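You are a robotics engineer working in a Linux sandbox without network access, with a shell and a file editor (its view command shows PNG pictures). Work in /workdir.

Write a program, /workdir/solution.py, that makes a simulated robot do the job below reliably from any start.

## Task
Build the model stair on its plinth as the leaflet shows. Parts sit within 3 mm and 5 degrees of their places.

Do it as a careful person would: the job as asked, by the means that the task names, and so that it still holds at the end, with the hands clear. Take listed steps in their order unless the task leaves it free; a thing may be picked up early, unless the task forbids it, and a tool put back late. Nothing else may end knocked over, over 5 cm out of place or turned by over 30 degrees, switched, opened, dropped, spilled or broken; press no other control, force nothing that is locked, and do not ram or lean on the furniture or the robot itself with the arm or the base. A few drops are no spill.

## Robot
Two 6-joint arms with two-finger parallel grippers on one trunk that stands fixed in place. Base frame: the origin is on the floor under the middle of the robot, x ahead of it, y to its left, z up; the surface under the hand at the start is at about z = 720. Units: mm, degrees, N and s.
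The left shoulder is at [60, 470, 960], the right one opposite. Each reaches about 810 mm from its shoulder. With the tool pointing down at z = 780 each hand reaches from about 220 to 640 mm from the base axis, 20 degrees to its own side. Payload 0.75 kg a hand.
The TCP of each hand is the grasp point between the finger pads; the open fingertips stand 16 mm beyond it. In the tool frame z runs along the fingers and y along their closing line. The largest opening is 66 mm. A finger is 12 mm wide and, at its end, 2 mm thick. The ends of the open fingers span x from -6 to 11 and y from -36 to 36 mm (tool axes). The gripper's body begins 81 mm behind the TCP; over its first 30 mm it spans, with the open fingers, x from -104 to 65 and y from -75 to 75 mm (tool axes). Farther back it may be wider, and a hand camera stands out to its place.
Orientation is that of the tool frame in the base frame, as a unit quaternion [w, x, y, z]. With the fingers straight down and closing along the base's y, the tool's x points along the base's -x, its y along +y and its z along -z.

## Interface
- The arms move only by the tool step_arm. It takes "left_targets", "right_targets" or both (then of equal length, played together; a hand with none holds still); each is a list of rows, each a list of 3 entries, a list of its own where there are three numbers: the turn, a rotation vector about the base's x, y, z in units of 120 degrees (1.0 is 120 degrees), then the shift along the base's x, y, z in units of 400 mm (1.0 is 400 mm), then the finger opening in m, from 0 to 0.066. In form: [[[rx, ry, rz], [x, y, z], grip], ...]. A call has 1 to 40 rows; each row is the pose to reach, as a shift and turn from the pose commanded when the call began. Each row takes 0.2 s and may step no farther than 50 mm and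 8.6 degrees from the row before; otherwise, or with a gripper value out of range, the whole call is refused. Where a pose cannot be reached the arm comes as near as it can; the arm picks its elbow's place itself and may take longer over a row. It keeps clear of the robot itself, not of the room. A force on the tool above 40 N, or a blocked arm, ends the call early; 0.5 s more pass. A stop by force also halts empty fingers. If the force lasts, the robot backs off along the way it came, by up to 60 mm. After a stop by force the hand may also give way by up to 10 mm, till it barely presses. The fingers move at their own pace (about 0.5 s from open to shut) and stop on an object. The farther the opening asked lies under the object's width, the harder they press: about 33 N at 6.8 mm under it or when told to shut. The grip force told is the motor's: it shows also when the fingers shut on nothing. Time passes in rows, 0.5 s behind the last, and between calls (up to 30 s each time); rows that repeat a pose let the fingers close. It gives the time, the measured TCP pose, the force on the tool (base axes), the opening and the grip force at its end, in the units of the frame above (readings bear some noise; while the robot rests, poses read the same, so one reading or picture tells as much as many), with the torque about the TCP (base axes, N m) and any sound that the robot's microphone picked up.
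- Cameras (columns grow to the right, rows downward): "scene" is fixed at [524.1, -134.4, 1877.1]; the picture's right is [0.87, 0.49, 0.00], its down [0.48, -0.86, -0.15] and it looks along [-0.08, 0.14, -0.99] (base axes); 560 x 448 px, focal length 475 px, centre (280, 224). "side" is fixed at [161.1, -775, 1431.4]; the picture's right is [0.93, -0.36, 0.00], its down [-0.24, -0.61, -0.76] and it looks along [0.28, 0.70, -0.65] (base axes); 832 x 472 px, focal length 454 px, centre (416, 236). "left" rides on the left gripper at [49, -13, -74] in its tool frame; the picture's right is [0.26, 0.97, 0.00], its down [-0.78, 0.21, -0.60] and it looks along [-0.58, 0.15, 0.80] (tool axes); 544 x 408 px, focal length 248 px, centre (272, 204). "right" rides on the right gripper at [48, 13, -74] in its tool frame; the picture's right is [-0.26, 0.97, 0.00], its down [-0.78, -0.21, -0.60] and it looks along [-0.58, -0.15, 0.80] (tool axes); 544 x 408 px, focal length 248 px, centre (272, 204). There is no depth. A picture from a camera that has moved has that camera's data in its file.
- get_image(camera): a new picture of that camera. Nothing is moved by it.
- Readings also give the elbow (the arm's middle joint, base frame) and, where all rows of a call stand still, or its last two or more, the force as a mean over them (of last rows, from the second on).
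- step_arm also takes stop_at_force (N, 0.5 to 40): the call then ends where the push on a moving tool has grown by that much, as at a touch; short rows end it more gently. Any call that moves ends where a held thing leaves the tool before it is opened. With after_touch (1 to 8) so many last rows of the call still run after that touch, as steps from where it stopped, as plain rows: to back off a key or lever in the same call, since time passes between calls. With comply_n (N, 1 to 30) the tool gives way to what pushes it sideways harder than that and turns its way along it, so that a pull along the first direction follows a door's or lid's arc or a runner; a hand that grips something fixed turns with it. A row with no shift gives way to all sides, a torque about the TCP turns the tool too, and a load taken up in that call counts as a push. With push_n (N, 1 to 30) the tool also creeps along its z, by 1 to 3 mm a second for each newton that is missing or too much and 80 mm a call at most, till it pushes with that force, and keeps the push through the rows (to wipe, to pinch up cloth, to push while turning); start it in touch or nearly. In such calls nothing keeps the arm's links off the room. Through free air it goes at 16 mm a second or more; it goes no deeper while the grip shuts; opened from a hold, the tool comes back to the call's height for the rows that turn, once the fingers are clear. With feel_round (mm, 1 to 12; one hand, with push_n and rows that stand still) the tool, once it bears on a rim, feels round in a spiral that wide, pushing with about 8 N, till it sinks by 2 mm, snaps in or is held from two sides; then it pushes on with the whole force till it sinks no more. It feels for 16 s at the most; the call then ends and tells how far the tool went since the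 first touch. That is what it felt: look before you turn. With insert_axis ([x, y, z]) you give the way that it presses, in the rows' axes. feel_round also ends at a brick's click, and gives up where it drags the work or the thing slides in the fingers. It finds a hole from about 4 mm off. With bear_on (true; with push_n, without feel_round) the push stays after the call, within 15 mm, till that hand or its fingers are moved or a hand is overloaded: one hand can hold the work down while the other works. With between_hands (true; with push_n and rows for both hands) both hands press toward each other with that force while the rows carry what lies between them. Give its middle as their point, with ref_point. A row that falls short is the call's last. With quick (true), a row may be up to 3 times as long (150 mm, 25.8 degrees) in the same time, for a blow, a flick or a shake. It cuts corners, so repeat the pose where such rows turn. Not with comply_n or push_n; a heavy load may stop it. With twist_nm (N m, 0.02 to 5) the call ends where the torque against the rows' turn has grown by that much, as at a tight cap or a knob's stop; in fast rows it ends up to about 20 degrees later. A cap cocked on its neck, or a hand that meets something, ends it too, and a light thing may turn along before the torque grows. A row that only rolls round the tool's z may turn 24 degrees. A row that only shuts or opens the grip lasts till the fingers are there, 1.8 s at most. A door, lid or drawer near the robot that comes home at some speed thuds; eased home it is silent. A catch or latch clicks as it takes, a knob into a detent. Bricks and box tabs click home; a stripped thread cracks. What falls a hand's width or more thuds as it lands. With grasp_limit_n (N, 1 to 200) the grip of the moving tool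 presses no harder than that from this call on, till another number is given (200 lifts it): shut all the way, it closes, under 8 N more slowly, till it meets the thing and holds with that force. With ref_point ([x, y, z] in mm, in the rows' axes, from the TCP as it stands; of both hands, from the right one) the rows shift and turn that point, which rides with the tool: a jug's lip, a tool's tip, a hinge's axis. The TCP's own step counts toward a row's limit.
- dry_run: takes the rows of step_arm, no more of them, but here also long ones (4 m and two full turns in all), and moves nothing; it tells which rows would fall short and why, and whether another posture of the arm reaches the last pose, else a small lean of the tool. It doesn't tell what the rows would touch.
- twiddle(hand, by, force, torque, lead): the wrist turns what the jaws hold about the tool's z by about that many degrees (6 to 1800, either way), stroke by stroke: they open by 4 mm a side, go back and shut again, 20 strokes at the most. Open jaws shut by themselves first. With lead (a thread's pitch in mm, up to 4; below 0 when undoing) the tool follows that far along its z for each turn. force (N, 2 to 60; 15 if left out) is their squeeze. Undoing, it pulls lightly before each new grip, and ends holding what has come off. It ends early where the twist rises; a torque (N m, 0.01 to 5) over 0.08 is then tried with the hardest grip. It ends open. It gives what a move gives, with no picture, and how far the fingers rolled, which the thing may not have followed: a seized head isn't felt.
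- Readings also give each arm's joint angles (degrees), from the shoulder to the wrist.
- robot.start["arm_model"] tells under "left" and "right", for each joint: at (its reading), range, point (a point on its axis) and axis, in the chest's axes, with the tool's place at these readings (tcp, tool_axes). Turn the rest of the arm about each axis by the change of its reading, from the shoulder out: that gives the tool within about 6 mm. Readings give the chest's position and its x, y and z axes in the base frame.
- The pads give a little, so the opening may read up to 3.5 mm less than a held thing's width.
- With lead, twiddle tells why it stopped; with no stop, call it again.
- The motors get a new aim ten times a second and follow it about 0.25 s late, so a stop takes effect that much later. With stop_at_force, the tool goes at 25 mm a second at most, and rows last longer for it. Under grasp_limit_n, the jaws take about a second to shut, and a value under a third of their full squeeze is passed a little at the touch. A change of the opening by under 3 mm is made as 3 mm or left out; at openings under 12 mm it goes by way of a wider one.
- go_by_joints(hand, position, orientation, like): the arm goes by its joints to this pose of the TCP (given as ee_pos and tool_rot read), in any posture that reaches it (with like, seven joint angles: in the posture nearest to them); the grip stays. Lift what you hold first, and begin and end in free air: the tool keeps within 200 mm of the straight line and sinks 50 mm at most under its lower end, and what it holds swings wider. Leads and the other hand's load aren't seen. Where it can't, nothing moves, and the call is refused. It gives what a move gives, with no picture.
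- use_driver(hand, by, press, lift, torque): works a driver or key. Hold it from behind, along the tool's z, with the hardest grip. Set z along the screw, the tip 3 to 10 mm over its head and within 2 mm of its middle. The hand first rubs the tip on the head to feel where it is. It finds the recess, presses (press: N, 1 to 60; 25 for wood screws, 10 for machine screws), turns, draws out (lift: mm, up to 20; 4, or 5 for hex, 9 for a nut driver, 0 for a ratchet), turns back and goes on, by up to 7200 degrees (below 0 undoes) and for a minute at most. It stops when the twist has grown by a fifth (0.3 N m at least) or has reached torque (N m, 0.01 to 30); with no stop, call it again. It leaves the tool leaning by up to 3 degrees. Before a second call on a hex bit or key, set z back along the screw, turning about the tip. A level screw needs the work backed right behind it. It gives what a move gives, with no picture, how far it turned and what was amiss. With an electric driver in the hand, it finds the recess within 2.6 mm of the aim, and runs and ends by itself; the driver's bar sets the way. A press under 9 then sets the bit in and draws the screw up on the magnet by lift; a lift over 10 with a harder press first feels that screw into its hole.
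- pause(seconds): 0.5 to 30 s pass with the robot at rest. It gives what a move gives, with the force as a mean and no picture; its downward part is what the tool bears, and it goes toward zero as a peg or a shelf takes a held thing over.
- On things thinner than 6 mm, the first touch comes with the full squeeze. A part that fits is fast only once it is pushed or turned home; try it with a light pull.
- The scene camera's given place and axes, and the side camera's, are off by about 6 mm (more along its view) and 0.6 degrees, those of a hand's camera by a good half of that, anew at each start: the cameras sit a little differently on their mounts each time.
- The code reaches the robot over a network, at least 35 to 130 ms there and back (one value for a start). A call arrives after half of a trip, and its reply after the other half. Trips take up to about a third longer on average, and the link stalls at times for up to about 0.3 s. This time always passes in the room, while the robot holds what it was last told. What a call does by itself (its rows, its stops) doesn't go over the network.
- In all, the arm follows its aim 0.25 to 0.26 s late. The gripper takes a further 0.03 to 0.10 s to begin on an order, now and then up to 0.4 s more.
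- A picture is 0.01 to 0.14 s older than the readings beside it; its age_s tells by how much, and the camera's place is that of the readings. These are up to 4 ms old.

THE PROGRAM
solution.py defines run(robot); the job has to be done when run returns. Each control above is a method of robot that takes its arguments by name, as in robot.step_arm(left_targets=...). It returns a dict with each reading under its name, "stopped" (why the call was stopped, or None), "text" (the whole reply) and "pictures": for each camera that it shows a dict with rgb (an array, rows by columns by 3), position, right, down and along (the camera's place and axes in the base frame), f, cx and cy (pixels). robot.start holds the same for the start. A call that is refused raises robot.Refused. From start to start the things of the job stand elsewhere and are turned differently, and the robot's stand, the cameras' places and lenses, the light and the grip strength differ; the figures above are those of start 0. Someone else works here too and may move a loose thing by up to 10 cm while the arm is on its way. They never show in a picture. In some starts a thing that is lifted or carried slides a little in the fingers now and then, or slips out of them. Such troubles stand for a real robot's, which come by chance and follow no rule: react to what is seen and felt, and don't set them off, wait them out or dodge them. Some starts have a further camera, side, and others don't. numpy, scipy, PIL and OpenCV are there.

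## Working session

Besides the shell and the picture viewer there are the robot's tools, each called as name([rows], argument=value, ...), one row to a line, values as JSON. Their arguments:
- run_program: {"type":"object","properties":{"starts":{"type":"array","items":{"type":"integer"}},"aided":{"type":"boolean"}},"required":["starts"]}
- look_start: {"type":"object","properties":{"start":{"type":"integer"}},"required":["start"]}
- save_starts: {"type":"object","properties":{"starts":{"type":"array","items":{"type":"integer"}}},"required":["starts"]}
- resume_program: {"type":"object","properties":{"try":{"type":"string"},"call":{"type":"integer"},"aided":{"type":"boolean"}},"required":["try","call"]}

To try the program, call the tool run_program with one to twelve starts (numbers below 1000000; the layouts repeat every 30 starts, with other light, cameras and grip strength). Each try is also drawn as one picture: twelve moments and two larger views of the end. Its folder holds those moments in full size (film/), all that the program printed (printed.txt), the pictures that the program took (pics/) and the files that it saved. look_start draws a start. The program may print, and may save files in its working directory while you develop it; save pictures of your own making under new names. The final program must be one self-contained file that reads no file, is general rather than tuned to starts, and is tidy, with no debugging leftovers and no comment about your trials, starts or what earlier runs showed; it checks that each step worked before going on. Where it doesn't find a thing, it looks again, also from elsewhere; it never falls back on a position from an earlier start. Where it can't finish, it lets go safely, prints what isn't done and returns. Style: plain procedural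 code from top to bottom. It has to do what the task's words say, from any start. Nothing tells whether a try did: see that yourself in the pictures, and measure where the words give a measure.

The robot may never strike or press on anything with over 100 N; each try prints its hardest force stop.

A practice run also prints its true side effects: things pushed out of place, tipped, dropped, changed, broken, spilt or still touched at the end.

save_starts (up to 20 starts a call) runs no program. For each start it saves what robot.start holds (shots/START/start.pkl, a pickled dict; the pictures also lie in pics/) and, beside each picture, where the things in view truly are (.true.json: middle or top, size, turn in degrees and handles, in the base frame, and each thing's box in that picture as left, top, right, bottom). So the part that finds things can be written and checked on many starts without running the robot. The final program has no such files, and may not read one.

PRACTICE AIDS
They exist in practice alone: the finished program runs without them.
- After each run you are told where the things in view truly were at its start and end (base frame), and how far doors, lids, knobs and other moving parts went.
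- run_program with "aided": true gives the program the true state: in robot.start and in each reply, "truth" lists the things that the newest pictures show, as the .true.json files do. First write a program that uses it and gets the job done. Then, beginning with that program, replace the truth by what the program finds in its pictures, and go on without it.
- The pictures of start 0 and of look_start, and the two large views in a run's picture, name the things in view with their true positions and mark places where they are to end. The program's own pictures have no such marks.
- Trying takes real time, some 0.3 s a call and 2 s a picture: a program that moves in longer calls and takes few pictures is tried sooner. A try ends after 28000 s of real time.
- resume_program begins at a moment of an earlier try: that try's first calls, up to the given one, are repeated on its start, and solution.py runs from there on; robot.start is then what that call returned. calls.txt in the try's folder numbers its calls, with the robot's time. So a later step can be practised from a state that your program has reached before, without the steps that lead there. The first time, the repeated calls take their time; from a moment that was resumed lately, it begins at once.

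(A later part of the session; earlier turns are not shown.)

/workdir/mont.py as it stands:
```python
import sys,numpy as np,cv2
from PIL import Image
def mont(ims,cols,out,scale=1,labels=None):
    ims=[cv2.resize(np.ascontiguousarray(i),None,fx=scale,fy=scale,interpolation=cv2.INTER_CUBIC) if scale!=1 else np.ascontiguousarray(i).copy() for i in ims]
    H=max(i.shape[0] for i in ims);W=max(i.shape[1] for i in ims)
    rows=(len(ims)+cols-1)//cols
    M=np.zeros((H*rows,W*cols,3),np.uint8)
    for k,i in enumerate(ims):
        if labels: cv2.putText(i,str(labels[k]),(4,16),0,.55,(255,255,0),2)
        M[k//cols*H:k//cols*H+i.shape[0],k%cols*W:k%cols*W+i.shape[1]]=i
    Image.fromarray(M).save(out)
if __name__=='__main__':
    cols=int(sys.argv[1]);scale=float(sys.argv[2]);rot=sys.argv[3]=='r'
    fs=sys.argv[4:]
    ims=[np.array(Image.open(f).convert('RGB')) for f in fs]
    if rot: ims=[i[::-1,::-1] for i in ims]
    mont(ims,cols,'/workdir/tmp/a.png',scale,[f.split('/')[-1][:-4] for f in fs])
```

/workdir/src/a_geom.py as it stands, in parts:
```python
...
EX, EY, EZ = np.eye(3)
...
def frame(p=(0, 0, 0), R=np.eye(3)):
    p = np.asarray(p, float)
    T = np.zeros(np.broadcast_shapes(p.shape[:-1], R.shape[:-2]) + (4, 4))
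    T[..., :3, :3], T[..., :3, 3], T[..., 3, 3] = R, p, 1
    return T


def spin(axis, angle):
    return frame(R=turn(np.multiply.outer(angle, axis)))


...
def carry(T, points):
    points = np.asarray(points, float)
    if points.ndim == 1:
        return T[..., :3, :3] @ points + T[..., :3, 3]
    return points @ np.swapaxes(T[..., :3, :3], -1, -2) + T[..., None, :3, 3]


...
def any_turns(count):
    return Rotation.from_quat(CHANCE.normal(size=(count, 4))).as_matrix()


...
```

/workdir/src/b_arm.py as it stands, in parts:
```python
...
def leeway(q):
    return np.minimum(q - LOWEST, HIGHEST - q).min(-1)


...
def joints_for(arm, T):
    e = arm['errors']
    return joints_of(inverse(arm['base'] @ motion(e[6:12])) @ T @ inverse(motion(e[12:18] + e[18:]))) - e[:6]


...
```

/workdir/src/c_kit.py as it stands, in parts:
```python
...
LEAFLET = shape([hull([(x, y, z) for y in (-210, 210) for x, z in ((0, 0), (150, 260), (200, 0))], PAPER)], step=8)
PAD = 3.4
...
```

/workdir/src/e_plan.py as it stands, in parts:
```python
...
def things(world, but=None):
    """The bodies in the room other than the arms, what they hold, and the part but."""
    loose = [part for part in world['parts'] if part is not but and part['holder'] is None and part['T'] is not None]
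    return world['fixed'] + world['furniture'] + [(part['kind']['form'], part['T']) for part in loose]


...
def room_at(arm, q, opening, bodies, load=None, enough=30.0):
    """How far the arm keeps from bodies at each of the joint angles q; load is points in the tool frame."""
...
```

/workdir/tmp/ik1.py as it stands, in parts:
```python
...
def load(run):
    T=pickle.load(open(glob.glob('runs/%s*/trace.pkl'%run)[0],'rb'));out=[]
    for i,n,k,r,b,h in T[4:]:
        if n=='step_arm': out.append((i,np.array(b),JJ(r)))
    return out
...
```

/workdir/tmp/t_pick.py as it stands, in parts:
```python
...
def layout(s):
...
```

```bash
cd /workdir && cat src/c_kit.py; ls runs/041_start70 | head
```

```text
# ---------------------------------------------------------------- the kit
# The bench frame has its origin on the bench top under the middle of the flight; the stair rises toward -y.

GOING, RISE = 44, 30
PITCH = np.degrees(np.arctan2(RISE, GOING))
STEPS = range(4)


def plinth_shape():
    grooves = [(x - 7.15, x + 7.15, -88.1, 88.3, 12, 99) for x in (-42, 42)] + [(-42, 42, 78.7, 85.3, 14, 99)]
    base = blocks([(-72, 72, -157, 138, 0, 21.8)], WALNUT, grooves + [(34.85, 49.15, 101.85, 116.15, 5, 99)])
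    walls = blocks([(-49.3, 49.3, -144.2, -88.1, 21.8, 134.2)], WHITE, [(-34.6, 34.6, -91.1, 0, 0, 999)])
    top = blocks([(-57, 57, -148, -88.5, 134.2, 141.8)], OAK,
                 [(-35, 35, -91.1, 0, 0, 999), (34.85, 49.15, -112.15, -97.85, 0, 999)])
    return shape(base + walls + top)


def string_shape(side):
    fronts, tops = [88 - GOING * k for k in STEPS], [32 + RISE * k for k in STEPS]
    slot = (2.1, 9) if side < 0 else (-9, -2.1)
    board = blocks([(-7.1, 7.1, y - GOING, y, 0, z) for y, z in zip(fronts, tops)], WHITE,
                   [(*slot, y - 9.15, y - 3.05, z - RISE, 999) for y, z in zip(fronts, tops)])
    dowels = [(0, y - 33.2, [(z, 2.4), (z + 4.8, 2.4), (z + 7.2, 1.4)], OAK) for y, z in zip(fronts, tops)]
    return shape(board, dowels, [bore(0, y - 19.7, z, 3.1) for y, z in zip(fronts, tops) if side > 0])


def tread_shape():
    board = blocks([(-57, 57, -24, 26.1, -4, 4), (-34.3, 34.3, -26.5, -24, -4, 4)], OAK)
    holes = ((-42, -13.3, 2.7), (42, -13.3, 2.7), (42, 0.2, 3.9))
    return shape(board, holes=[bore(x, y, z, radius) for x, y, radius in holes for z in (4, -4)])


def post_shape(height):
    return shape(blocks([(-9.9, 9.9, -9.9, 9.9, 0, height), (-6.9, 6.9, -6.9, 6.9, -16, 0)], OAK,
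                        [(-4.4, 4.4, -20, 20, height - 33.5, 999)]))


def spindle_shape():
    profile = [(-20, 1.9), (-17, 2.9), (0, 2.9), (0, 5.9), (20.5, 5.9), (22, 5.3), (24.5, 5.7), (29.5, 4.8), (38, 6),
               (71, 4.2), (74.5, 5.4), (79, 4.5), (88, 4.3), (88, 3), (101, 3), (104, 1.8)]
    return shape([], [(0, 0, profile, WHITE)], step=2)


def rail_shape():
    """The handrail as it lies on the bench, its lower end toward +y."""
    level, slope = spin(EX, PITCH), np.tan(np.radians(PITCH))
    section = [(side * x, z) for side in (1, -1) for x, z in ((7.9, 0), (7.9, 12.5), (4, 17))]
    bar = hull([(x, end * 116.9 - z * slope, z) for x, z in section for end in (1, -1)], OAK)
    lower = hull(carry(frame((0, 116.9, 0)) @ level, corners_of(-4, 4, -1, 9, 1.7, 13.2)), OAK)
    upper = hull(carry(frame((0, -116.9, 0)) @ level, corners_of(-4, 4, -8.5, 1, 6.7, 19.3)), OAK)
    groove = [(3.3 * side, y, 0, 0, side, 0) for side in (1, -1) for y in np.arange(-96, 97, 4)]
    return shape([bar, lower, upper], holes=groove, step=2)


def cap_shape():
    base = hull(corners_of(-14.4, 14.4, -14.4, 14.4, 0, 10.4) + corners_of(-10.5, 10.5, -10.5, 10.5, 14, 14), OAK)
    ball = [(24.1 + 9.5 * np.sin(a), 9.5 * np.cos(a)) for a in np.radians(np.linspace(-62, 85, 11))]
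    return shape([base], [(0, 0, [(14, 4.5)] + ball, OAK)], step=1.5)


PLINTH = plinth_shape()
RACKS = [shape(blocks([box], BOARD)) for box in (
    (-18, 78, -413, -205, 0, 15.6), (-52, 52, 190, 342, 0, 11.8), (-197, -129, 95, 439, 0, 7.8),
    (-128, -92, -374, -214, 0, 23.7), (-183, -67, -451, -407, 0, 21.7))]
BENCH_TOP = shape(blocks([(-275, 410, -600, 600, -200, 0)], BENCH), step=200)
LEAFLET = shape([hull([(x, y, z) for y in (-210, 210) for x, z in ((0, 0), (150, 260), (200, 0))], PAPER)], step=8)
PAD = 3.4
PINCH = np.array([PAD, 0, 12])


def kind_of(form, stuff, pinches, turns, rests, ways, feet, step=10, snug=False, slim=False, dropped=False,
            leans=(11, -11, 22, -22)):
    """A kind of part with all the grasps on it.

    A pinch is (point, closing axis, width, how far the fingertips pass the point, cost); turns are those about z that
    leave the part the same, rests the turns in which it can lie. A way is (cost, poses) and leads into the part's place;
    its second pose is just short of touching. Feet are the points that have to meet the stair. A slim part is best
    held with its tip toward the hand's camera; a dropped one is lined up and let go without touching the stair."""
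    grasps, facts, ring = [], [], spin(EY, np.arange(0, 360, step))[:, None] @ spin(EZ, np.array([0, 180]))
    throat = np.linspace((PAD, 0, -10), (PAD, 0, -80), 15)
    for point, closing, width, beyond, cost in pinches:
        side = unit(np.cross(closing, EX if closing[2] == 1 else EZ))
        across = frame(point, np.array([side, closing, np.cross(side, closing)]).T)
        T = across @ ring.reshape(-1, 4, 4) @ frame((-PAD, 0, beyond - 16))
        buried = (depth_in(form, carry(T, throat).reshape(-1, 3)) > 0).reshape(len(T), -1).sum(1)
        T, buried = T[buried < 8], buried[buried < 8]
        free = room(carry(T, np.vstack([finger_points(width + 4)] + list(PALM_SKINS.values()))), 0, [(form, np.eye(4))], 2)
        grasps += list(T[free > 0.5])
        facts += [(width, cost + 0.4 * count) for count in buried[free > 0.5]]
    turns, middle = spin(EZ, np.arange(turns) * 360 / turns), (form['low'] + form['high']) / 2
    rests = frame(R=turn(np.array(rests))) @ frame(-middle)
    rests = frame(np.outer(carry(rests, form['corners'])[..., 2].min(1), -EZ)) @ rests
    widths, costs = np.tile(np.transpose(facts), len(turns))
    extent = form['high'] - form['low']
    inner = form['low'] + np.outer(np.arange(900), (0.8192, 0.671, 0.5497)) % 1 * extent
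    return dict(form=form, stuff=stuff, skin=skin_of(form, 7), grasps=(turns[:, None] @ grasps).reshape(-1, 4, 4),
                widths=widths, costs=costs, families=len(grasps), turns=turns, feet=np.array(feet, float),
                rests=rests, ways=ways, middle=middle, extent=extent, inner=inner[depth_in(form, inner) > 0.5][:60],
                snug=snug, slim=slim, dropped=dropped, leans=leans)


def way_down(first, above, last=(0, 0)):
    """Three poses, each at (y, z) from a part's place."""
    return [frame((0, y, z)) for y, z in (first, above, last)]


def ways_dropping(way, *drops):
    """A way, and dearer ones in which the part is let go that high over its place."""
    return [(0, way)] + [(drop / 2, way[:-1] + [frame(drop * EZ)]) for drop in drops]


def string_kind(side):
    spots = [(70, 20), (50, 20), (25, 50), (5, 50), (-15, 80), (-34, 80), (-56, 110), (-74, 110), (-20, 60), (-58, 90),
             (-74, 60), (-74, 14), (-25, 14), (25, 14)]
    pinches = [((0, y, z), EX, 14.2, 4, abs(y + 21) / 35) for y, z in spots] + [((0, -66, z), EY, 44, 3, 2) for z in (114, 117)]
    pinches += [((0, -66, 104), EY, 44, 3, 3), ((0, 71, 16), EZ, 32, 3, 5)]
    tipped = [frame((0, 88, 0)) @ pose @ spin(EX, -5.5) @ frame((0, -88, 0)) for pose in way_down((8, 40), (0, 14))]
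    return kind_of(string_shape(side), WHITE, pinches, 1, [(0, 0, 0), (0, 90, 0), (0, -90, 0), (90, 0, 0)],
                   [(0, way_down((12, 40), (1, 14))), (4, tipped)], [(0, 88, 0), (0, -88, 0)], snug=True)


def riser_kind():
    pinches = [((x, 0, z), EY, 5.6, 4, abs(x) / 30 + (z > 9) / 2) for x in (-28, -14, 0, 14, 28) for z in (8, 11, -8)]
    pinches += [((x, 0, 0), EZ, 30, 1.2, 1) for x in (-30, 0, 30)]
    return kind_of(shape(blocks([(-39.5, 39.5, -2.8, 2.8, -15, 15)], WHITE), step=2), WHITE, pinches, 2,
                   [(0, 0, 0), (90, 0, 0)], ways_dropping(way_down((4, 50), (0, 34)), 4, 9), [(-39.5, 0, -15), (39.5, 0, -15)])


def tread_kind():
    ends = [(55, 0), (56.2, 0), (57.4, 0), (55.5, 2), (57, 2), (55, -2), (56.5, -2)]
    pinches = [((side * x, 1, z), EY, 50.1, 3.5, 1 + abs(z) / 2) for x, z in ends for side in (1, -1)]
    pinches += [((x, -0.2, 0), EY, 52.6, beyond, (beyond < 4) / 2) for x in (-22, 0, 22) for beyond in (2.5, 6)]
    pinches += [((x, y, 0), EZ, 8, 4, 1.5) for x, y in ((-48, 8), (48, 8), (0, 18), (0, -18))]
    return kind_of(tread_shape(), OAK, pinches, 1, [(0, 0, 0), (0, 180, 0)], [(0, way_down((12, 36), (5, 14), (-0.2, 10.5)))],
                   [(-42, -13.3, -4), (42, -13.3, -4)], dropped=True)


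def post_kind(height):
    pinches = [((0, 0, z), axis, 19.8, 5, abs(z - 60) / 60) for z in (14, 40, 65, height - 46) for axis in (EX, EY)]
    pinches += [((0, 0, height - 16), EX, 19.8, 5, 1)]
    return kind_of(post_shape(height), OAK, pinches, 2, [(0, 0, 0), (90, 0, 0), (0, 90, 0)],
                   [(0, way_down((0, 42), (0, 20)))], [(0, 0, -16), (0, 0, 0)])


def spindle_kind():
    pinches = [((0, 0, z), EY, width, 4, abs(z - 35) / 80) for z, width in ((9, 12), (36, 12), (58, 10), (78, 9.5))]
    return kind_of(spindle_shape(), WHITE, pinches, 18, [(90, 0, 0)], [(0, way_down((0, 45), (0, 24)))],
                   [(0, 0, -20), (0, 0, 0)], 15, slim=True)


def rail_kind():
    pinches = [((0, y, z), axis, width, 4, abs(y) / 50) for y in np.arange(-8, 9) * 13.4 - 2
               for z, axis, width in ((7, EX, 15.8), (8.5, EZ, 17))]
    pinches += [((0, y, 2.5), EX, 15.8, 2, 4) for y in (-30, 0, 30)]
    pinches += [((0, -118, 8.5), EX, 15.8, 3, 3.5)] + [((0, y, 8.5), EX, 8, 1, 5) for y in (117, -128.5)]
    ways = [(0, [spin(EX, PITCH) @ pose @ spin(EX, -PITCH) for pose in way_down((0, 70), (0, 46))])]
    return kind_of(rail_shape(), OAK, pinches, 1, [(0, roll, 0) for roll in (0, 90, -90, 131, -131, 180)], ways,
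                   [(0, 120, 0), (0, -120, 0)])


def cap_kind():
    pinches = [((x, 0, 5.2), EY, 28.8, 3, abs(x) / 20) for x in (-8, 0, 8)]
    pinches += [((0, 0, 24.1), carry(spin(EZ, yaw) @ spin(EX, tilt), EY), 19, 4, 2 + tilt / 15)
                for yaw in range(0, 90, 10) for tilt in (0, 10, 19, 26)]
    return kind_of(cap_shape(), OAK, pinches, 4, [(0, 0, 0), (105, 0, 0)], [(0, way_down((0, 34), (0, 10)))],
                   [(10, 10, 0), (-10, -10, 0)], leans=())


def parts_list():
    """The parts in the leaflet's order: each with its place, and with its place in a rack unless it lies loose."""
    riser, tread, spindle, cap = riser_kind(), tread_kind(), spindle_kind(), cap_kind()
    rows = [('plain string', string_kind(-1), (-42, 0, 12), (0, -309, 6)),
            ('bored string', string_kind(1), (42, 0, 12), (60, -309, 6))]
    rows += [(f'riser {k + 1}', riser, (0, 81.9 - GOING * k, 29 + RISE * k), (0, 209 + 38 * k, 19)) for k in STEPS]
    rows += [(f'tread {k + 1}', tread, (0, 68.1 - GOING * k, 48 + RISE * k), None) for k in STEPS]
    rows += [('short post', post_kind(139.5), (42, 109, 22), (-158, -429, 22)),
             ('tall post', post_kind(157), (42.1, -105.4, 142), (-92, -429, 22))]
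    rows += [(f'spindle {k + 1}', spindle, (42, 68.3 - GOING * k, 52 + RISE * k), (-110, -234 - 40 * k, 24)) for k in STEPS]
    rows += [('handrail', rail_kind(), (42, 2, 193.2), None), ('lower cap', cap, (42, 109, 155), None),
             ('upper cap', cap, (42, -105, 292.5), None)]
    return [dict(name=name, kind=kind, place=frame(place) @ spin(EX, -PITCH * (name == 'handrail')), holder=None,
                 T=None if rack is None else frame(rack), racked=rack is not None, done=False, rests=kind['rests'][:1],
                 last=np.array(rack or (-160, 0, 0)), racks=[frame(row[3]) for row in rows if row[1] is kind and rack])
            for name, kind, place, rack in rows]
calls.txt
dbg
film
film.png
log.txt
pics
printed.txt
solution.py
st
trace.pkl
```

View /workdir/runs/041_start70/film.png

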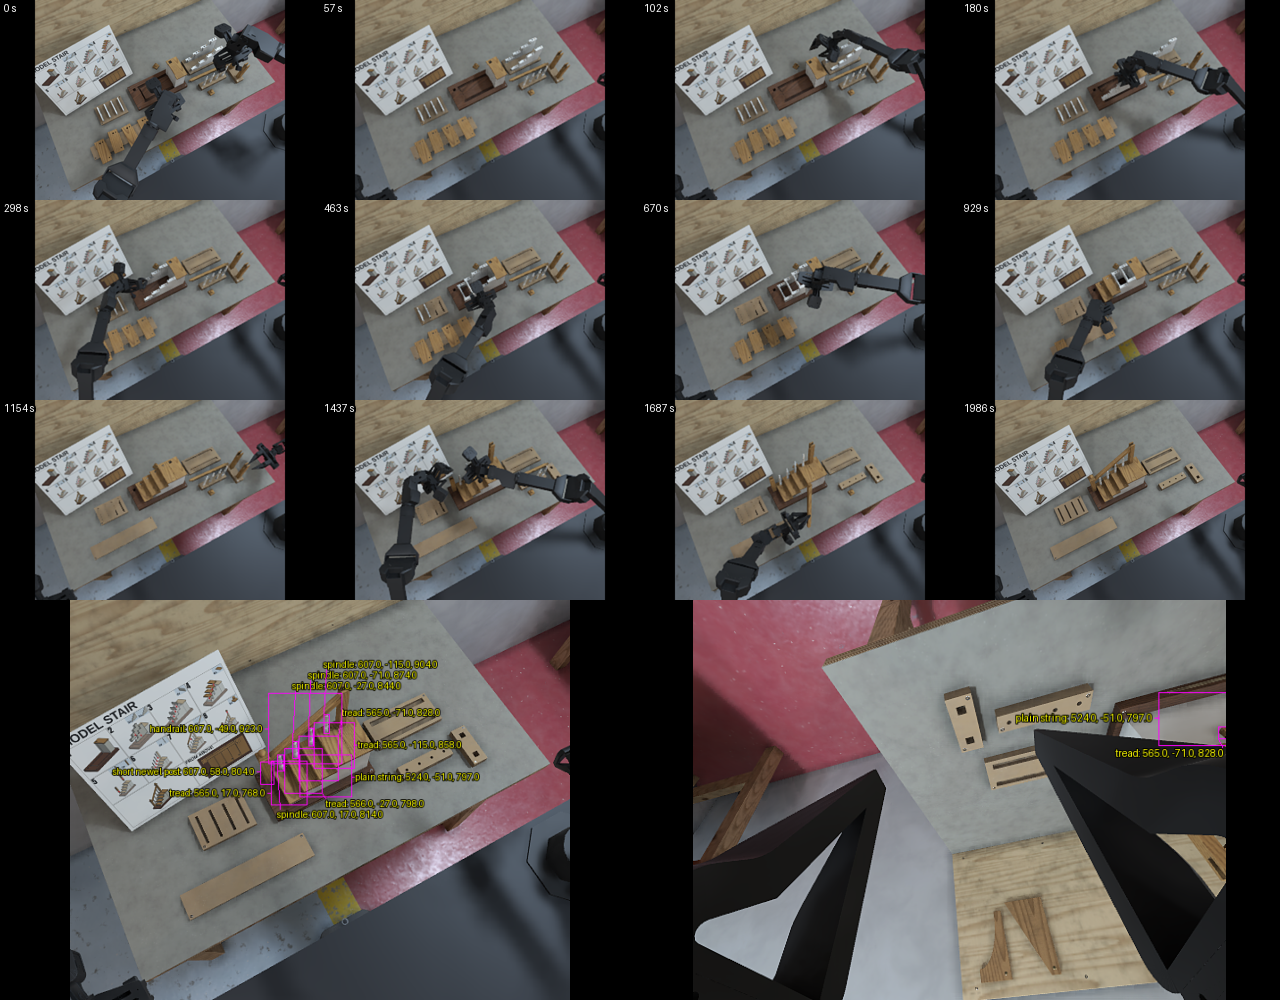

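```bash
cd /workdir && cat tmp/t_cap.py; cat tmp/t_c3.py; sed -n 1,224p src/b_arm.py
```

```text
# t_cap.py layout run : map of pick costs for a cap
import sys;sys.path.insert(0,'/workdir');sys.path.insert(0,'/workdir/tmp')
import t_pick,time
from dev import *
s=int(sys.argv[1]);w=t_pick.layout(s);p=w['parts'][17];rng=np.random.default_rng(0)
w['furniture'].append((LEAFLET,pickle.load(open(glob.glob('runs/%s*/st/plain_string.pkl'%sys.argv[2])[0],'rb'))['leaflet']));print(w['furniture'][-1][1][:2,3].round(),len(p['kind']['grasps']))
for a in w['arms'].values(): a.update(held=None,width=66,opening=66)
t=time.time();print('    ',' '.join('%4d'%y for y in range(-440,300,45)))
for x in (185,150,120,95,50,0,-50,-95,-130,-170,-210,-245):
    row=[]
    for y in range(-440,300,45):
        p['T']=frame((x,y,0))@spin(EZ,rng.uniform(0,90))
        if room(carry(p['T'][None],p['kind']['skin']),0,[b for b in things(w,p) if b[0] is not BENCH_TOP])[0]<4: row.append('   .');continue
        c=easiest_pick(w,p,0)[1];row.append('%4.0f'%c if c<99 else '%3.0f*'%easiest_pick(w,p,1.5)[1])
    print('%4d'%x,' '.join(row),flush=True)
print(time.time()-t)
import sys;sys.path.insert(0,'/workdir');sys.path.insert(0,'/workdir/tmp')
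import t_pick,time
from dev import *
w=t_pick.layout(27);p=w['parts'][17];k=p['kind']
for a in w['arms'].values(): a.update(held=None,width=66,opening=66)
a=w['arms']['right'];p['T']=frame((113,-97,0))@spin(EZ,170)
G=p['T']@k['grasps'];d=G[:,:3,2]@[0,.62,-.78]+G[:,:3,1]@[.76,.51,.41]
for b in np.argsort(-d)[:8]:
    F=np.array([G[b]@frame(-x*EZ) for x in (0,12,28,50)]+[T@k['grasps'][b] for T in way_out(w,p)]);q=joints_for(a,F)
    print(G[b,:3,2].round(2),G[b,:3,1].round(2),k['widths'][b],leeway(q).round(),room_at(a,q,29,things(w,p)).round(),q[0].round())
print([(c,(k['costs']==c).sum()) for c in np.unique(k['costs'])])
# ---------------------------------------------------------------- the arms
# Joint angles are waist, shoulder, elbow and three of the wrist, each counted about +z or +y of its link.

SHOULDERS = dict(left=(60, 470, 960), right=(60, -470, 960))
LOWEST, HIGHEST = np.array([-150, -70, 24, -166, 10, -166]), np.array([150, 66, 170, 166, 112, 166])
PLAY, SOFTNESS = np.array([0.12, 0.2, 0.14, 0.09, 0.11, 0.08]), np.array([0, 1, 0.8, 4.4, 1.7, 0])
LEVERS = np.array([11, 11, 9, 3.5, 4.5, 2.5])
ARM_DOUBT = variances(1.2, 1, 1, 3, 3, 3, 14, 14, 10, 0.5, 0.5, 0.7, 1, 1, 1, 0.4, 0.4, 0.4, 0.5, 0.5, 0.5, 0.12, 0.12, 0.12)
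WIDEST = 66


def links_of(q):
    """The frames of upper arm, forearm and tool, seen from the shoulder."""
    waist, shoulder, elbow, roll, pitch, twist = np.moveaxis(q, -1, 0)
    upper = spin(EZ, waist) @ spin(EY, shoulder)
    fore = upper @ frame((60, 0, 300)) @ spin(EY, elbow)
    return upper, fore, fore @ frame(300 * EZ) @ spin(EZ, roll) @ spin(EY, pitch) @ spin(EZ, twist) @ frame(199.7 * EZ)


def joints_of(T):
    """The joint angles for tool frames seen from the shoulder; what is out of reach gives a straight elbow."""
    x, y, z = np.moveaxis(carry(T, -199.7 * EZ), -1, 0)
    upper, crook = np.hypot(60, 300), np.arctan2(60, 300)
    bend = np.arccos(np.clip((x * x + y * y + z * z - upper ** 2 - 300 ** 2) / (600 * upper), -1, 1))
    lean = np.arctan2(np.hypot(x, y), z) - np.arctan2(300 * np.sin(bend), upper + 300 * np.cos(bend))
    waist = np.arctan2(y, x)
    R = (spin(EY, -np.degrees(lean + bend)) @ spin(EZ, -np.degrees(waist)) @ T)[..., :3, :3]
    return np.degrees(np.stack([waist, lean - crook, bend + crook, np.arctan2(R[..., 1, 2], R[..., 0, 2]),
                                np.arccos(np.clip(R[..., 2, 2], -1, 1)), np.arctan2(R[..., 2, 1], -R[..., 2, 0])], -1))


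def leeway(q):
    return np.minimum(q - LOWEST, HIGHEST - q).min(-1)


def tool_at(arm, q, errors=None):
    """Where the tool truly is at joint readings q.

    The errors are six joint offsets and the shifts and turns of the shoulder, of the tool, and of the tool just here."""
    e = arm['errors'] if errors is None else errors
    return arm['base'] @ motion(e[..., 6:12]) @ links_of(q + e[..., :6])[2] @ motion(e[..., 12:18] + e[..., 18:])


def joints_for(arm, T):
    e = arm['errors']
    return joints_of(inverse(arm['base'] @ motion(e[6:12])) @ T @ inverse(motion(e[12:18] + e[18:]))) - e[:6]


def tool(arm):
    return tool_at(arm, arm['q'])


def finger_shape(side, whole):
    tip, heel = corners_of(-1.6, 8.5, 0, 1.9, 16, 16), corners_of(-19.5, 18.1, 5.1, 24.1, -33.3, -33.3)
    knuckle = corners_of(-26, 30.5, 6, 27, -52, -42) + corners_of(-21, 22, 8.5, 28, -57, -57)
    pieces = [tip + heel, heel + knuckle, corners_of(-20.6, 20.3, 8.5, 27.5, -81, -57)]
    return shape([hull(np.multiply(p, (1, side, 1)), BLACK) for p in pieces[:3 if whole else 1]], step=3 if whole else 1.5)


def palm_shape(side):
    return shape(blocks([(-23, 26, -75, 75, -112, -81), (-36, 36, -60, 60, -114, -107), (-40, 25, -28, 28, -215, -112),
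                         (45, 66, 13 * side - 12, 13 * side + 12, -92, -70), (-112, -62, -23, 23, -137, -93),
                         (-70, -36, -15, 15, -150, -115)], BLACK), step=8)


FINGERS = {side: finger_shape(side, True) for side in (1, -1)}
BLADES = {side: finger_shape(side, False) for side in (1, -1)}
PALMS = dict(left=palm_shape(-1), right=palm_shape(1))
UPPER_ARM = shape(blocks([(-30, 30, -36, 36, -30, 330), (30, 90, -36, 36, 265, 335)], BLACK), step=20)
FOREARM = shape(blocks([(-32, 32, -36, 36, -30, 325)], BLACK), step=20)
FINGER_SKIN = skin_of(FINGERS[1], 6)
PALM_SKINS = {name: skin_of(form, 14) for name, form in PALMS.items()}
UPPER_SKIN, FORE_SKIN = skin_of(UPPER_ARM, 35), skin_of(FOREARM, 30)


def finger_points(opening):
    """Points on both fingers in the tool frame, for one opening or for each of several."""
    one = FINGER_SKIN + np.multiply.outer(opening, EY / 2)[..., None, :]
    return np.concatenate([one, one * (1, -1, 1)], -2)


def hand_bodies(name, T, opening):
    return [(FINGERS[side], T @ frame(side * opening / 2 * EY)) for side in (1, -1)] + [(PALMS[name], T)]


def limbs_at(arm, q):
    upper, fore, _ = links_of(q + arm['errors'][:6])
    base = arm['base'] @ motion(arm['errors'][6:12])
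    return base @ upper, base @ fore


def arm_bodies(arm):
    upper, fore = limbs_at(arm, arm['q'])
    return hand_bodies(arm['name'], tool(arm), arm['width']) + [(UPPER_ARM, upper), (FOREARM, fore)]


def read_tool(reading, name):
    w, x, y, z = reading[name + '_tool_rot']
    return frame(np.subtract(reading[name + '_ee_pos'], SHOULDERS[name]), Rotation.from_quat([x, y, z, w]).as_matrix())


def camera_of(picture):
    axes = np.array([picture['right'], picture['down'], picture['along']]).T
    return frame(picture['position'], Rotation.from_matrix(axes).as_matrix())


def new_arm(start, name, errors, span):
    """All that is known of an arm; its errors are that span of the world's."""
    T = read_tool(start, name)
    mount = inverse(frame(SHOULDERS[name]) @ T) @ camera_of(start['pictures'][name])
    q = joints_of(T)
    return dict(name=name, base=frame(SHOULDERS[name]), q=q, aim=q, width=start[name + '_width'], opening=WIDEST,
                held=None, read=T, skew=np.zeros(6), read_mount=mount, mount=mount, errors=errors[span], span=span,
                sag=np.zeros(6), play=np.zeros(6), heading=np.zeros(6))


def take_readings(world, reply):
    """Notes where the arms are and what they have lost; the error that a tool has just where it stands fades as it moves on."""
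    for name, arm in world['arms'].items():
        arm['read'] = read_tool(reply, name)
        q, local = joints_of(arm['read'] @ motion(arm['skew'])), slice(arm['span'].stop - 6, arm['span'].stop)
        kept = np.exp(-size((q - arm['q']) * LEVERS) / 150)
        world['errors'][local] *= kept
        world['doubt'][local] *= kept
        world['doubt'][:, local] *= kept
        world['doubt'][local, local] += (1 - kept ** 2) * ARM_DOUBT[18:, 18:]
        arm.update(q=q, width=reply[name + '_width'])
        part = arm['held']
        if part and arm['opening'] == 0 and arm['width'] < 0.4 * part['width']:
            log('LOST', part['name'], arm['width'], (tool(arm) @ part['T'])[:3, 3])  #D
            part.update(T=None, last=(tool(arm) @ part['T'])[:3, 3], holder=None, rests=part['kind']['rests'])
            arm['held'] = None
    return reply


def set_aim(world, arm, reading):
    """Commands the pose at which the arm stands, so that its aim is known from here on."""
    name = arm['name']
    arm['aim'] = joints_of(read_tool(reading, name))
    try:
        take_readings(world, world['robot'].go_by_joints(hand=name, position=reading[name + '_ee_pos'],
                                                         orientation=reading[name + '_tool_rot'],
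                                                         like=reading[name + '_joint angles']))
    except world['robot'].Refused as refusal:
        print(f'The {name} arm stays as it stands: {refusal}')
    log('aim set', name, arm['aim'], arm['q'] - arm['aim'])  #D


def aim_for(arm, q, heading):
    """The aim that brings the joints to rest at q: it leads each by its sag and, the way it heads, by its friction."""
    upper, fore, T = links_of(q)
    elbow, wrist, hand = fore[:3, 3], carry(fore, 300 * EZ), carry(T, -100 * EZ)
    moments = [0 * EZ, 7 * elbow + 10 * wrist + 11 * hand, 10 * wrist + 11 * hand - 21 * elbow] + [11 * (hand - wrist)] * 3
    axes = [EZ, upper[:3, 1], fore[:3, 1], fore[:3, 2], (fore @ spin(EZ, q[3]))[:3, 1], T[:3, 2]]
    sag = SOFTNESS * (np.cross(moments, EZ) * axes).sum(1) / 1e4
    return q + sag + arm['sag'] + heading * (PLAY + 0.55 * np.abs(sag) + arm['play'])


def steps_between(a, b, pace):
    """Joint angles that lead from a to b in rows of a length that goes with pace."""
    way = links_of(np.linspace(a, b, 25))[2]
    shift, twist = size(np.diff(way[:, :3, 3], axis=0)), size(turn_of(way[1:] @ inverse(way[:-1])))
    count = int(24 * max(shift.max() / 46, twist.max() / 8, np.abs(b - a).max() / 24 / 12) / pace) + 1
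    return list(np.linspace(a, b, count + 1)[1:])


def send(world, arm, aims):
    """Leads an arm's aim through joint angles; tells whether it got there with all that it held."""
    rows, held = [row for a, b in zip([arm['aim']] + aims, aims) for row in steps_between(a, b, 1)], arm['held']
    while rows:
        batch, rows = np.array(rows[:40]), rows[40:]
        steps = gap(links_of(batch)[2], links_of(arm['aim'])[2])
        targets = [[list(step[3:] / 120), list(step[:3] / 400), arm['opening'] / 1000] for step in steps]
        DEV['batch'] = batch  #D
        reply = take_readings(world, world['robot'].step_arm(**{arm['name'] + '_targets': targets}))
        arm['aim'] = batch[-1]
        if reply['stopped']:
            log('STOPPED', arm['name'], reply['stopped'], reply[arm['name'] + '_ft_force'], arm['width'])  #D
            set_aim(world, arm, reply)
        if reply['stopped'] or arm['held'] is not held:
            return False
    return True


def drive(world, arm, path, pace):
    """Takes the joints through path, and at its end lets go of the lead that their friction needs."""
    aims, heading = [], np.zeros(6)
    for a, b in zip([arm['q']] + list(path), path):
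        turned = np.where(np.abs(b - a) * LEVERS > 0.25, np.sign(b - a), heading)
        aims += [aim_for(arm, q, turned) for q in [a] * (turned != heading).any().item() + steps_between(a, b, pace)]
        heading = turned
    arm['heading'] = heading
    return send(world, arm, aims + [aims[-1]] * 2 + [aim_for(arm, path[-1], 0)])


def learn(arm, goal):
    """Corrects the arm's leads by how far its last move missed the joint angles goal."""
    miss = 0.28 * np.clip(goal - arm['q'], -0.6, 0.6) * np.abs(arm['heading'])
    arm['sag'] = 0.97 * arm['sag'] + 0.75 * miss
    arm['play'] = 0.97 * arm['play'] + 0.25 * miss * arm['heading']


def follow(world, arm, poses, pace):
    """Moves the tool in straight lines through poses."""
    path = []
    for begin, end in zip([tool(arm), *poses], poses):
        step = gap(end, begin)
        count = int(max(size(step[:3]) / 20, size(step[3:]) / 4)) + 1
        path += list(joints_for(arm, motion(np.outer(np.arange(1, count + 1) / count, step), begin[:3, 3]) @ begin))
    smooth = np.abs(np.diff([arm['q']] + path, axis=0)).max() < 40
    return smooth and leeway(np.array(path)).min() > -6 and drive(world, arm, path, pace)


def glide(world, arm, T, pace=0.3):
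    """Moves the tool through free air to T, and learns from how it arrives."""
    arrived = follow(world, arm, [T], pace)
    learn(arm, joints_for(arm, T) if arrived else arm['q'])
    return arrived


def set_fingers(world, arm, opening):
    if opening != arm['opening']:
        arm['opening'] = opening
        send(world, arm, [arm['aim']] * 3)
```

```bash
cd /workdir && cat tmp/t_pick.py | head -40; grep -E "EARLY|SET DOWN" runs/036_start40/log.txt | cut -c1-200; grep -h "survey .* cap" runs/04*/log.txt runs/03[6-9]*/log.txt | sed 's/.*survey//; s/\[0[^]]*\]//; s/array//g' | awk '{$1=$1};1' | cut -c1-70 | sort | uniq | awk 'NR%1==0' | grep -E "\(\[ ?[0-9]" | head -40
```

```text
import sys;sys.path.insert(0,'/workdir')
from dev import *
import json
DEV['quiet']=True
PARTS=parts_list()
def layout(s):
    th=json.load(open('/workdir/shots/%d/pics/000_scene.true.json'%s))['things']
    st=[t for t in th if t['name']=='plain string'][0]['centre'];o=np.array([st[0],st[1]+309,720])
    w=dict(parts=[dict(p) for p in PARTS],fixed=[(f,np.eye(4)) for f in [PLINTH]+RACKS]);load_state(w,'/workdir/runs/035_start3/st/plain_string.pkl')
    w['parts']=[dict(p) for p in PARTS];w['errors'][:]=0;w['base']=frame(-o);w['furniture']=[(BENCH_TOP,np.eye(4)),(STAND,w['base'])]
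    for n,a in w['arms'].items(): a.update(base=w['base']@frame(SHOULDERS[n]),q=PARK.copy())
    r=[t for t in th if t['name']=='handrail'][0];p=w['parts'][16];R=spin(EZ,r['yaw']+90)
    p['T']=frame((np.array(r['centre'])-o)*(1,1,0))@R@frame(-p['kind']['middle']*(1,1,0))
    for p,t in zip(w['parts'][6:10],[t for t in th if t['name']=='tread']): p['T']=frame(np.array(t['centre'])-o)@spin(EZ,t['yaw']+90)
    return w
if __name__=='__main__':
  for s in map(int,sys.argv[1:]) if sys.argv[1:] else range(30):
    w=layout(s);p=w['parts'][16];later=dict(w,parts=[dict(q,T=q['place']) for q in w['parts'][:16]]+w['parts'][16:])
    h,c=easiest_pick(later,p,0);h0,c0=easiest_pick(w,p,0)
    hs,cc=plan(later,p)
    print(s,'later %.1f early %.1f'%(c,c0),'plan %.1f'%cc,hs and ' -> '.join(x[0]['name']+' '+desc(x[1],x[3]) for x in hs),flush=True)
[29 106|61] EARLY lower cap 0 inf inf left at [-8.  0.  5.] dir [0. 0. 1.] cl [0. 1. 0.]
[32 121|71] EARLY lower cap 0 inf inf left at [-8.  0.  5.] dir [0. 0. 1.] cl [0. 1. 0.]
[36 138|85] EARLY lower cap 1.5 inf inf left at [-8.  0.  5.] dir [0. 0. 1.] cl [0. 1. 0.]
lower cap (([ 137.34, -164.31, -0.03]), ([-0.01, 0. , 54.82]))
lower cap (([ 87.99, 167.39, 0.02]), ([ -0.01, 0.02, -152.41]))
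lower cap (([ 89.84, -161.6 , 0.05]), ([ -0.01, 0. , -79.07]))
lower cap (([-127.57, -136.41, 0.02]), ([ 0.01, -0.01, 18.52]))
lower cap (([-167.67, -121.3 , 0. ]), ([0.01, 0. , 1.84]))
lower cap (([-167.85, -120.89, 0.04]), ([ 0.01, -0.01, -90.64]))
lower cap (([-180.6 , -332.97, -0.02]), ([ 0.01, 0. , 145.12]))
lower cap (([-182. , -197.7 , 0.12]), ([ 0.01, -0. , 66.47]))
lower cap (([-184.5 , -106.9 , 0.03]), ([ 0. , 0.01, -47.34]))
lower cap (([-189.7 , 8.4 , 0.04]), ([ 0.01, -0. , 59.64]))
lower cap (([-205.47, -360.35, 0.05]), ([ 0.01, 0.01, -25.61]))
lower cap (([-206.57, -287.85, 0.04]), ([ 0.01, -0. , -89.59]))
lower cap (([-234.44, -263.33, 0.04]), ([ 0.01, -0. , -19.91]))
lower cap (([120.13, -63.99, 0.01]), ([-0. , 0.01, 28.26]))
lower cap (([120.28, -64.31, 0.08]), ([ 0. , 0.02, 120.55]))
lower cap (([96.62, -9.12, -0.03]), ([ 0.01, 0.02, 175.12]))
lower cap (([96.67, -9.26, 0.01]), ([ 0. , 0.02, 172.91]))
upper cap (([ -42.89, -282.8 , 0.02]), ([ 0.01, 0.03, 151.22]))
upper cap (([ -43.38, -282.71, -0.01]), ([ 0. , 0. , 156.17]))
upper cap (([ -48.09, -196.36, -0.01]), ([ 0.02, 0.01, 137.66]))
upper cap (([-126.16, -136.69, 0.05]), ([ 0.01, -0.01, -83.98]))
upper cap (([-127.71, -136.64, 0.04]), ([ 0.01, -0.01, -70.63]))
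upper cap (([-163.08, -255.39, 0.09]), ([ 0. , 0.01, -178.82]))
upper cap (([-165.49, -132.63, 0. ]), ([ 0.01, -0.01, 114.83]))
upper cap (([-170.01, -40.22, 0.03]), ([ 0. , 0.01, -179.32]))
upper cap (([-182.66, -197.46, 0.01]), ([ 0.01, 0. , -20.67]))
upper cap (([-183.68, -245.6 , 0.12]), ([ 0.01, 0. , -107.2 ]))
upper cap (([-188.76, -275.79, 0. ]), ([0.01, 0. , 7.65]))
upper cap (([-189.18, 8.02, 0.04]), ([ 0. , 0.01, 59.77]))
upper cap (([-193.57, -124.79, 0.04]), ([ 0. , -0. , -42.1]))
upper cap (([-207.97, -265.25, 0.03]), ([ 0.01, -0.01, -69.63]))
upper cap (([-208.28, -264.88, 0.06]), ([ 0. , 0.01, -72.35]))
```

```bash
cd /workdir && grep -E "PLAN .* cap|PUT .* cap|FINISHED|EARLY|SET DOWN" runs/036_start40/log.txt | cut -c1-200; cat runs/036_start40/printed.txt | tail -3; cat > tmp/t_c4.py <<'E'
import sys;sys.path.insert(0,'/workdir');sys.path.insert(0,'/workdir/tmp')
import t_pick,time
from dev import *
w=t_pick.layout(10);p=w['parts'][17];k=p['kind']
w['furniture'].append((LEAFLET,pickle.load(open('runs/041_start70/st/plain_string.pkl','rb'))['leaflet']));print(w['furniture'][-1][1].round(2))
for a in w['arms'].values(): a.update(held=None,width=66,opening=66)
p['T']=frame((120,-64,0))@spin(EZ,30)
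rng=np.random.default_rng(0)
# free search: any tool orientation with the pinch point at the ball or at the base
for a in w['arms'].values():
  for name,pt,wd in (('ball',(0,0,24.1),19),('base',(0,0,6),29)):
    R=frame(R=any_turns(60000));T=frame(carry(p['T'],np.array(pt,float)))@R@frame((-PAD,0,-12))
    F=np.array([T@frame(-x*EZ) for x in (0,28,50)]+[frame(25*EZ)@T]);q=joints_for(a,F);fr=leeway(q).min(0)
    ok=np.flatnonzero(fr>-4)
    rm=np.min([room_at(a,q[j,ok],wd+10,things(w,p),enough=10) for j in range(4)],0)
    g=ok[rm>-1];rm=rm[rm>-1]
    print(a['name'],name,len(ok),len(g))
    for b in np.argsort(np.abs(T[g,2,1]))[:10]:
        i=g[b];print('  dir',T[i,:3,2].round(2),'cl',T[i,:3,1].round(2),'lee %.0f room %.1f'%(fr[i],rm[b]),q[0,i].round())
E
OMP_NUM_THREADS=1 python3 tmp/t_c4.py
```

```text
[29 106|61] EARLY lower cap 0 inf inf left at [-8.  0.  5.] dir [0. 0. 1.] cl [0. 1. 0.]
[32 121|71] EARLY lower cap 0 inf inf left at [-8.  0.  5.] dir [0. 0. 1.] cl [0. 1. 0.]
[36 138|85] EARLY lower cap 1.5 inf inf left at [-8.  0.  5.] dir [0. 0. 1.] cl [0. 1. 0.]
[115 375|241] FINISHED ['bored string', 'riser 1', 'riser 2', 'riser 3', 'riser 4', 'tread 1', 'tread 2', 'tread 3', 'tread 4', 'short post', 'tall post', 'spindle 1', 'spindle 2', 'spindle 3', 'spind
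Not done: bored string, riser 1, riser 2, riser 3, riser 4, tread 1, tread 2, tread 3, tread 4, short post, tall post, spindle 1, spindle 2, spindle 3, spindle 4, handrail, lower cap, upper cap
[[  0.99  -0.14   0.   115.12]
 [  0.14   0.99   0.   279.27]
 [ -0.     0.     1.     2.3 ]
 [  0.     0.     0.     1.  ]]
left ball 0 0
left base 0 0
right ball 1402 0
right base 631 0
```

```bash
cd /workdir && cat > tmp/t_c5.py <<'E'
import sys;sys.path.insert(0,'/workdir');sys.path.insert(0,'/workdir/tmp')
import t_pick,time
from dev import *
w=t_pick.layout(10);p=w['parts'][17];k=p['kind']
for a in w['arms'].values(): a.update(held=None,width=66,opening=66)
p['T']=None
a=w['arms']['right'];R=frame(R=any_turns(40000));R=R[(R[:,2,2]<0)&(R[:,0,2]>0.2)]
print('    ',' '.join('%4d'%y for y in range(-140,41,15)))
for x in (150,135,120,105,90):
    row=[]
    for y in range(-140,41,15):
        T=frame((x,y,float(sys.argv[1])))@R@frame((-PAD,0,-15));q=joints_for(a,T);ok=np.flatnonzero(leeway(q)>-4)
        rm=room_at(a,q[ok],float(sys.argv[2]),things(w,p),enough=10) if len(ok) else np.array([-99])
        row.append('%4.0f'%rm.max())
    print('%4d'%x,' '.join(row),flush=True)
E
OMP_NUM_THREADS=1 python3 tmp/t_c5.py 24 0; OMP_NUM_THREADS=1 python3 tmp/t_c5.py 24 27; python3 - <<'E'
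import pickle
s=pickle.load(open('/workdir/shots/10/start.pkl','rb'))
for j in s['arm_model']['right']['joints'] if 'joints' in s['arm_model']['right'] else s['arm_model']['right']: print(j)
E
```

```text
     -140 -125 -110  -95  -80  -65  -50  -35  -20   -5   10   25   40
 150    8    7   -1   -7  -15  -29  -99  -99  -99  -99  -99  -99  -99
 135    9    9    4   -5   -5   -5  -23  -99  -99  -99  -99  -99  -99
 120    3    1    1   -5   -5   -5   -5   -5  -19  -99  -99  -99  -99
 105    2   -1   -5   -5   -5   -5   -5   -5   -5   -9  -99  -99  -99
  90    4    1   -2   -5   -5   -5   -5   -5   -5   -3   -5   -6  -99
     -140 -125 -110  -95  -80  -65  -50  -35  -20   -5   10   25   40
 150    8    7   -1   -5  -15  -29  -99  -99  -99  -99  -99  -99  -99
 135    9    9    4   -5   -5   -5   -5  -99  -99  -99  -99  -99  -99
 120    3    1    1   -5   -5   -5   -5   -5  -19  -99  -99  -99  -99
 105    2   -2   -5   -5   -5   -5   -5   -5   -5   -9  -99  -99  -99
  90    1   -1   -4   -5   -5   -5   -5   -5   -5   -4   -5   -6  -99
at
range
point
axis
slides
tcp
tool_axes
```

look_start(start=10)

```text
clock: 0.0
left_ee_pos: [286.3, 32.9, 1061.2]
left_tool_rot: [-0.004, 0.003, 1.0, 0.008]
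left_ft_force: [0.2, -0.1, -0.7]
left_torque: [0.0, -0.01, -0.02]
left_width: 65.9
left_finger_force: 0.0
left_joint angles: [62.6, 30.8, 0.0, 44.9, 0.1, 105.3, 62.3]
left_elbow: [153.8, 287.9, 1187.0]
right_ee_pos: [400.1, -318.9, 1034.9]
right_tool_rot: [-0.006, -0.002, 1.0, -0.003]
right_ft_force: [0.2, 0.1, -0.1]
right_torque: [0.01, -0.04, 0.02]
right_width: 65.9
right_finger_force: 0.1
right_joint angles: [23.9, 3.1, 0.0, 91.0, 0.0, 86.7, 23.7]
right_elbow: [129.0, -439.0, 1255.9]
chest position: [0.1, 0.1, 959.9]
chest axes: [[1.0, 0.0, 0.0], [0.0, 1.0, 0.0], [0.0, 0.0, 1.0]]
pictures: runs/042_start10/pics/000_scene.png, runs/042_start10/pics/000_right.png, runs/042_start10/pics/000_left.png, runs/042_start10/pics/000_side.png
```

View /workdir/runs/042_start10/pics/000_scene.png

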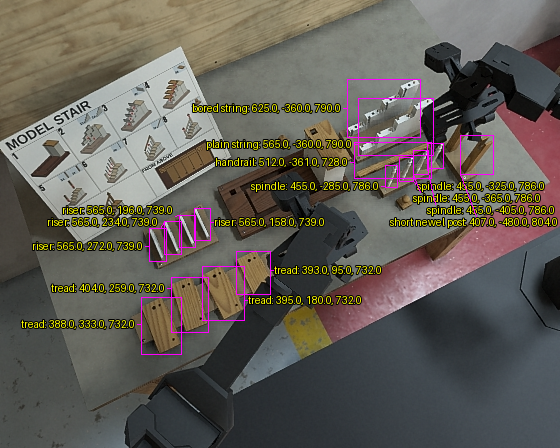

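```bash
cd /workdir && python3 - <<'E'
import pickle,json
s=pickle.load(open('/workdir/shots/10/start.pkl','rb'))
m=s['arm_model']['right']
for k in m: print(k,m[k])
t=json.load(open('shots/10/pics/000_scene.true.json'))
print([x['name'] for x in t['things']])
E
```

```text
at [23.95, 3.13, 0.0, 91.0, 0.02, 86.7, 23.74]
range [[-175.0, 175.0], [-104.0, 70.0], [0.0, 0.0], [2.0, 178.0], [-175.0, 175.0], [-105.0, 126.0], [-175.0, 175.0]]
point [[60.0, -470.0, -48.0], [60.0, -470.0, 0.0], [60.0, -470.0, 0.0], [129.3, -439.2, 296.3], [311.6, -358.3, 281.9], [402.8, -317.8, 274.7], [401.4, -318.3, 170.0]]
axis [[0.0, 0.0, 1.0], [-0.4059, 0.9139, 0.0], [0.0, 0.0, 0.0], [-0.4059, 0.9139, 0.0], [0.9116, 0.4048, -0.0719], [-0.4059, 0.9139, 0.0003], [-0.0132, -0.0055, -0.9999]]
slides [False, False, False, False, False, False, False]
tcp [400.2, -318.9, 75.0]
tool_axes [[-0.9999, -0.0028, 0.0125], [-0.0029, 1.0, -0.0055], [-0.0124, -0.0055, -0.9999]]
['plain string', 'bored string', 'riser', 'tread', 'spindle', 'riser', 'tread', 'spindle', 'riser', 'tread', 'spindle', 'riser', 'tread', 'spindle', 'handrail', 'short newel post']
```

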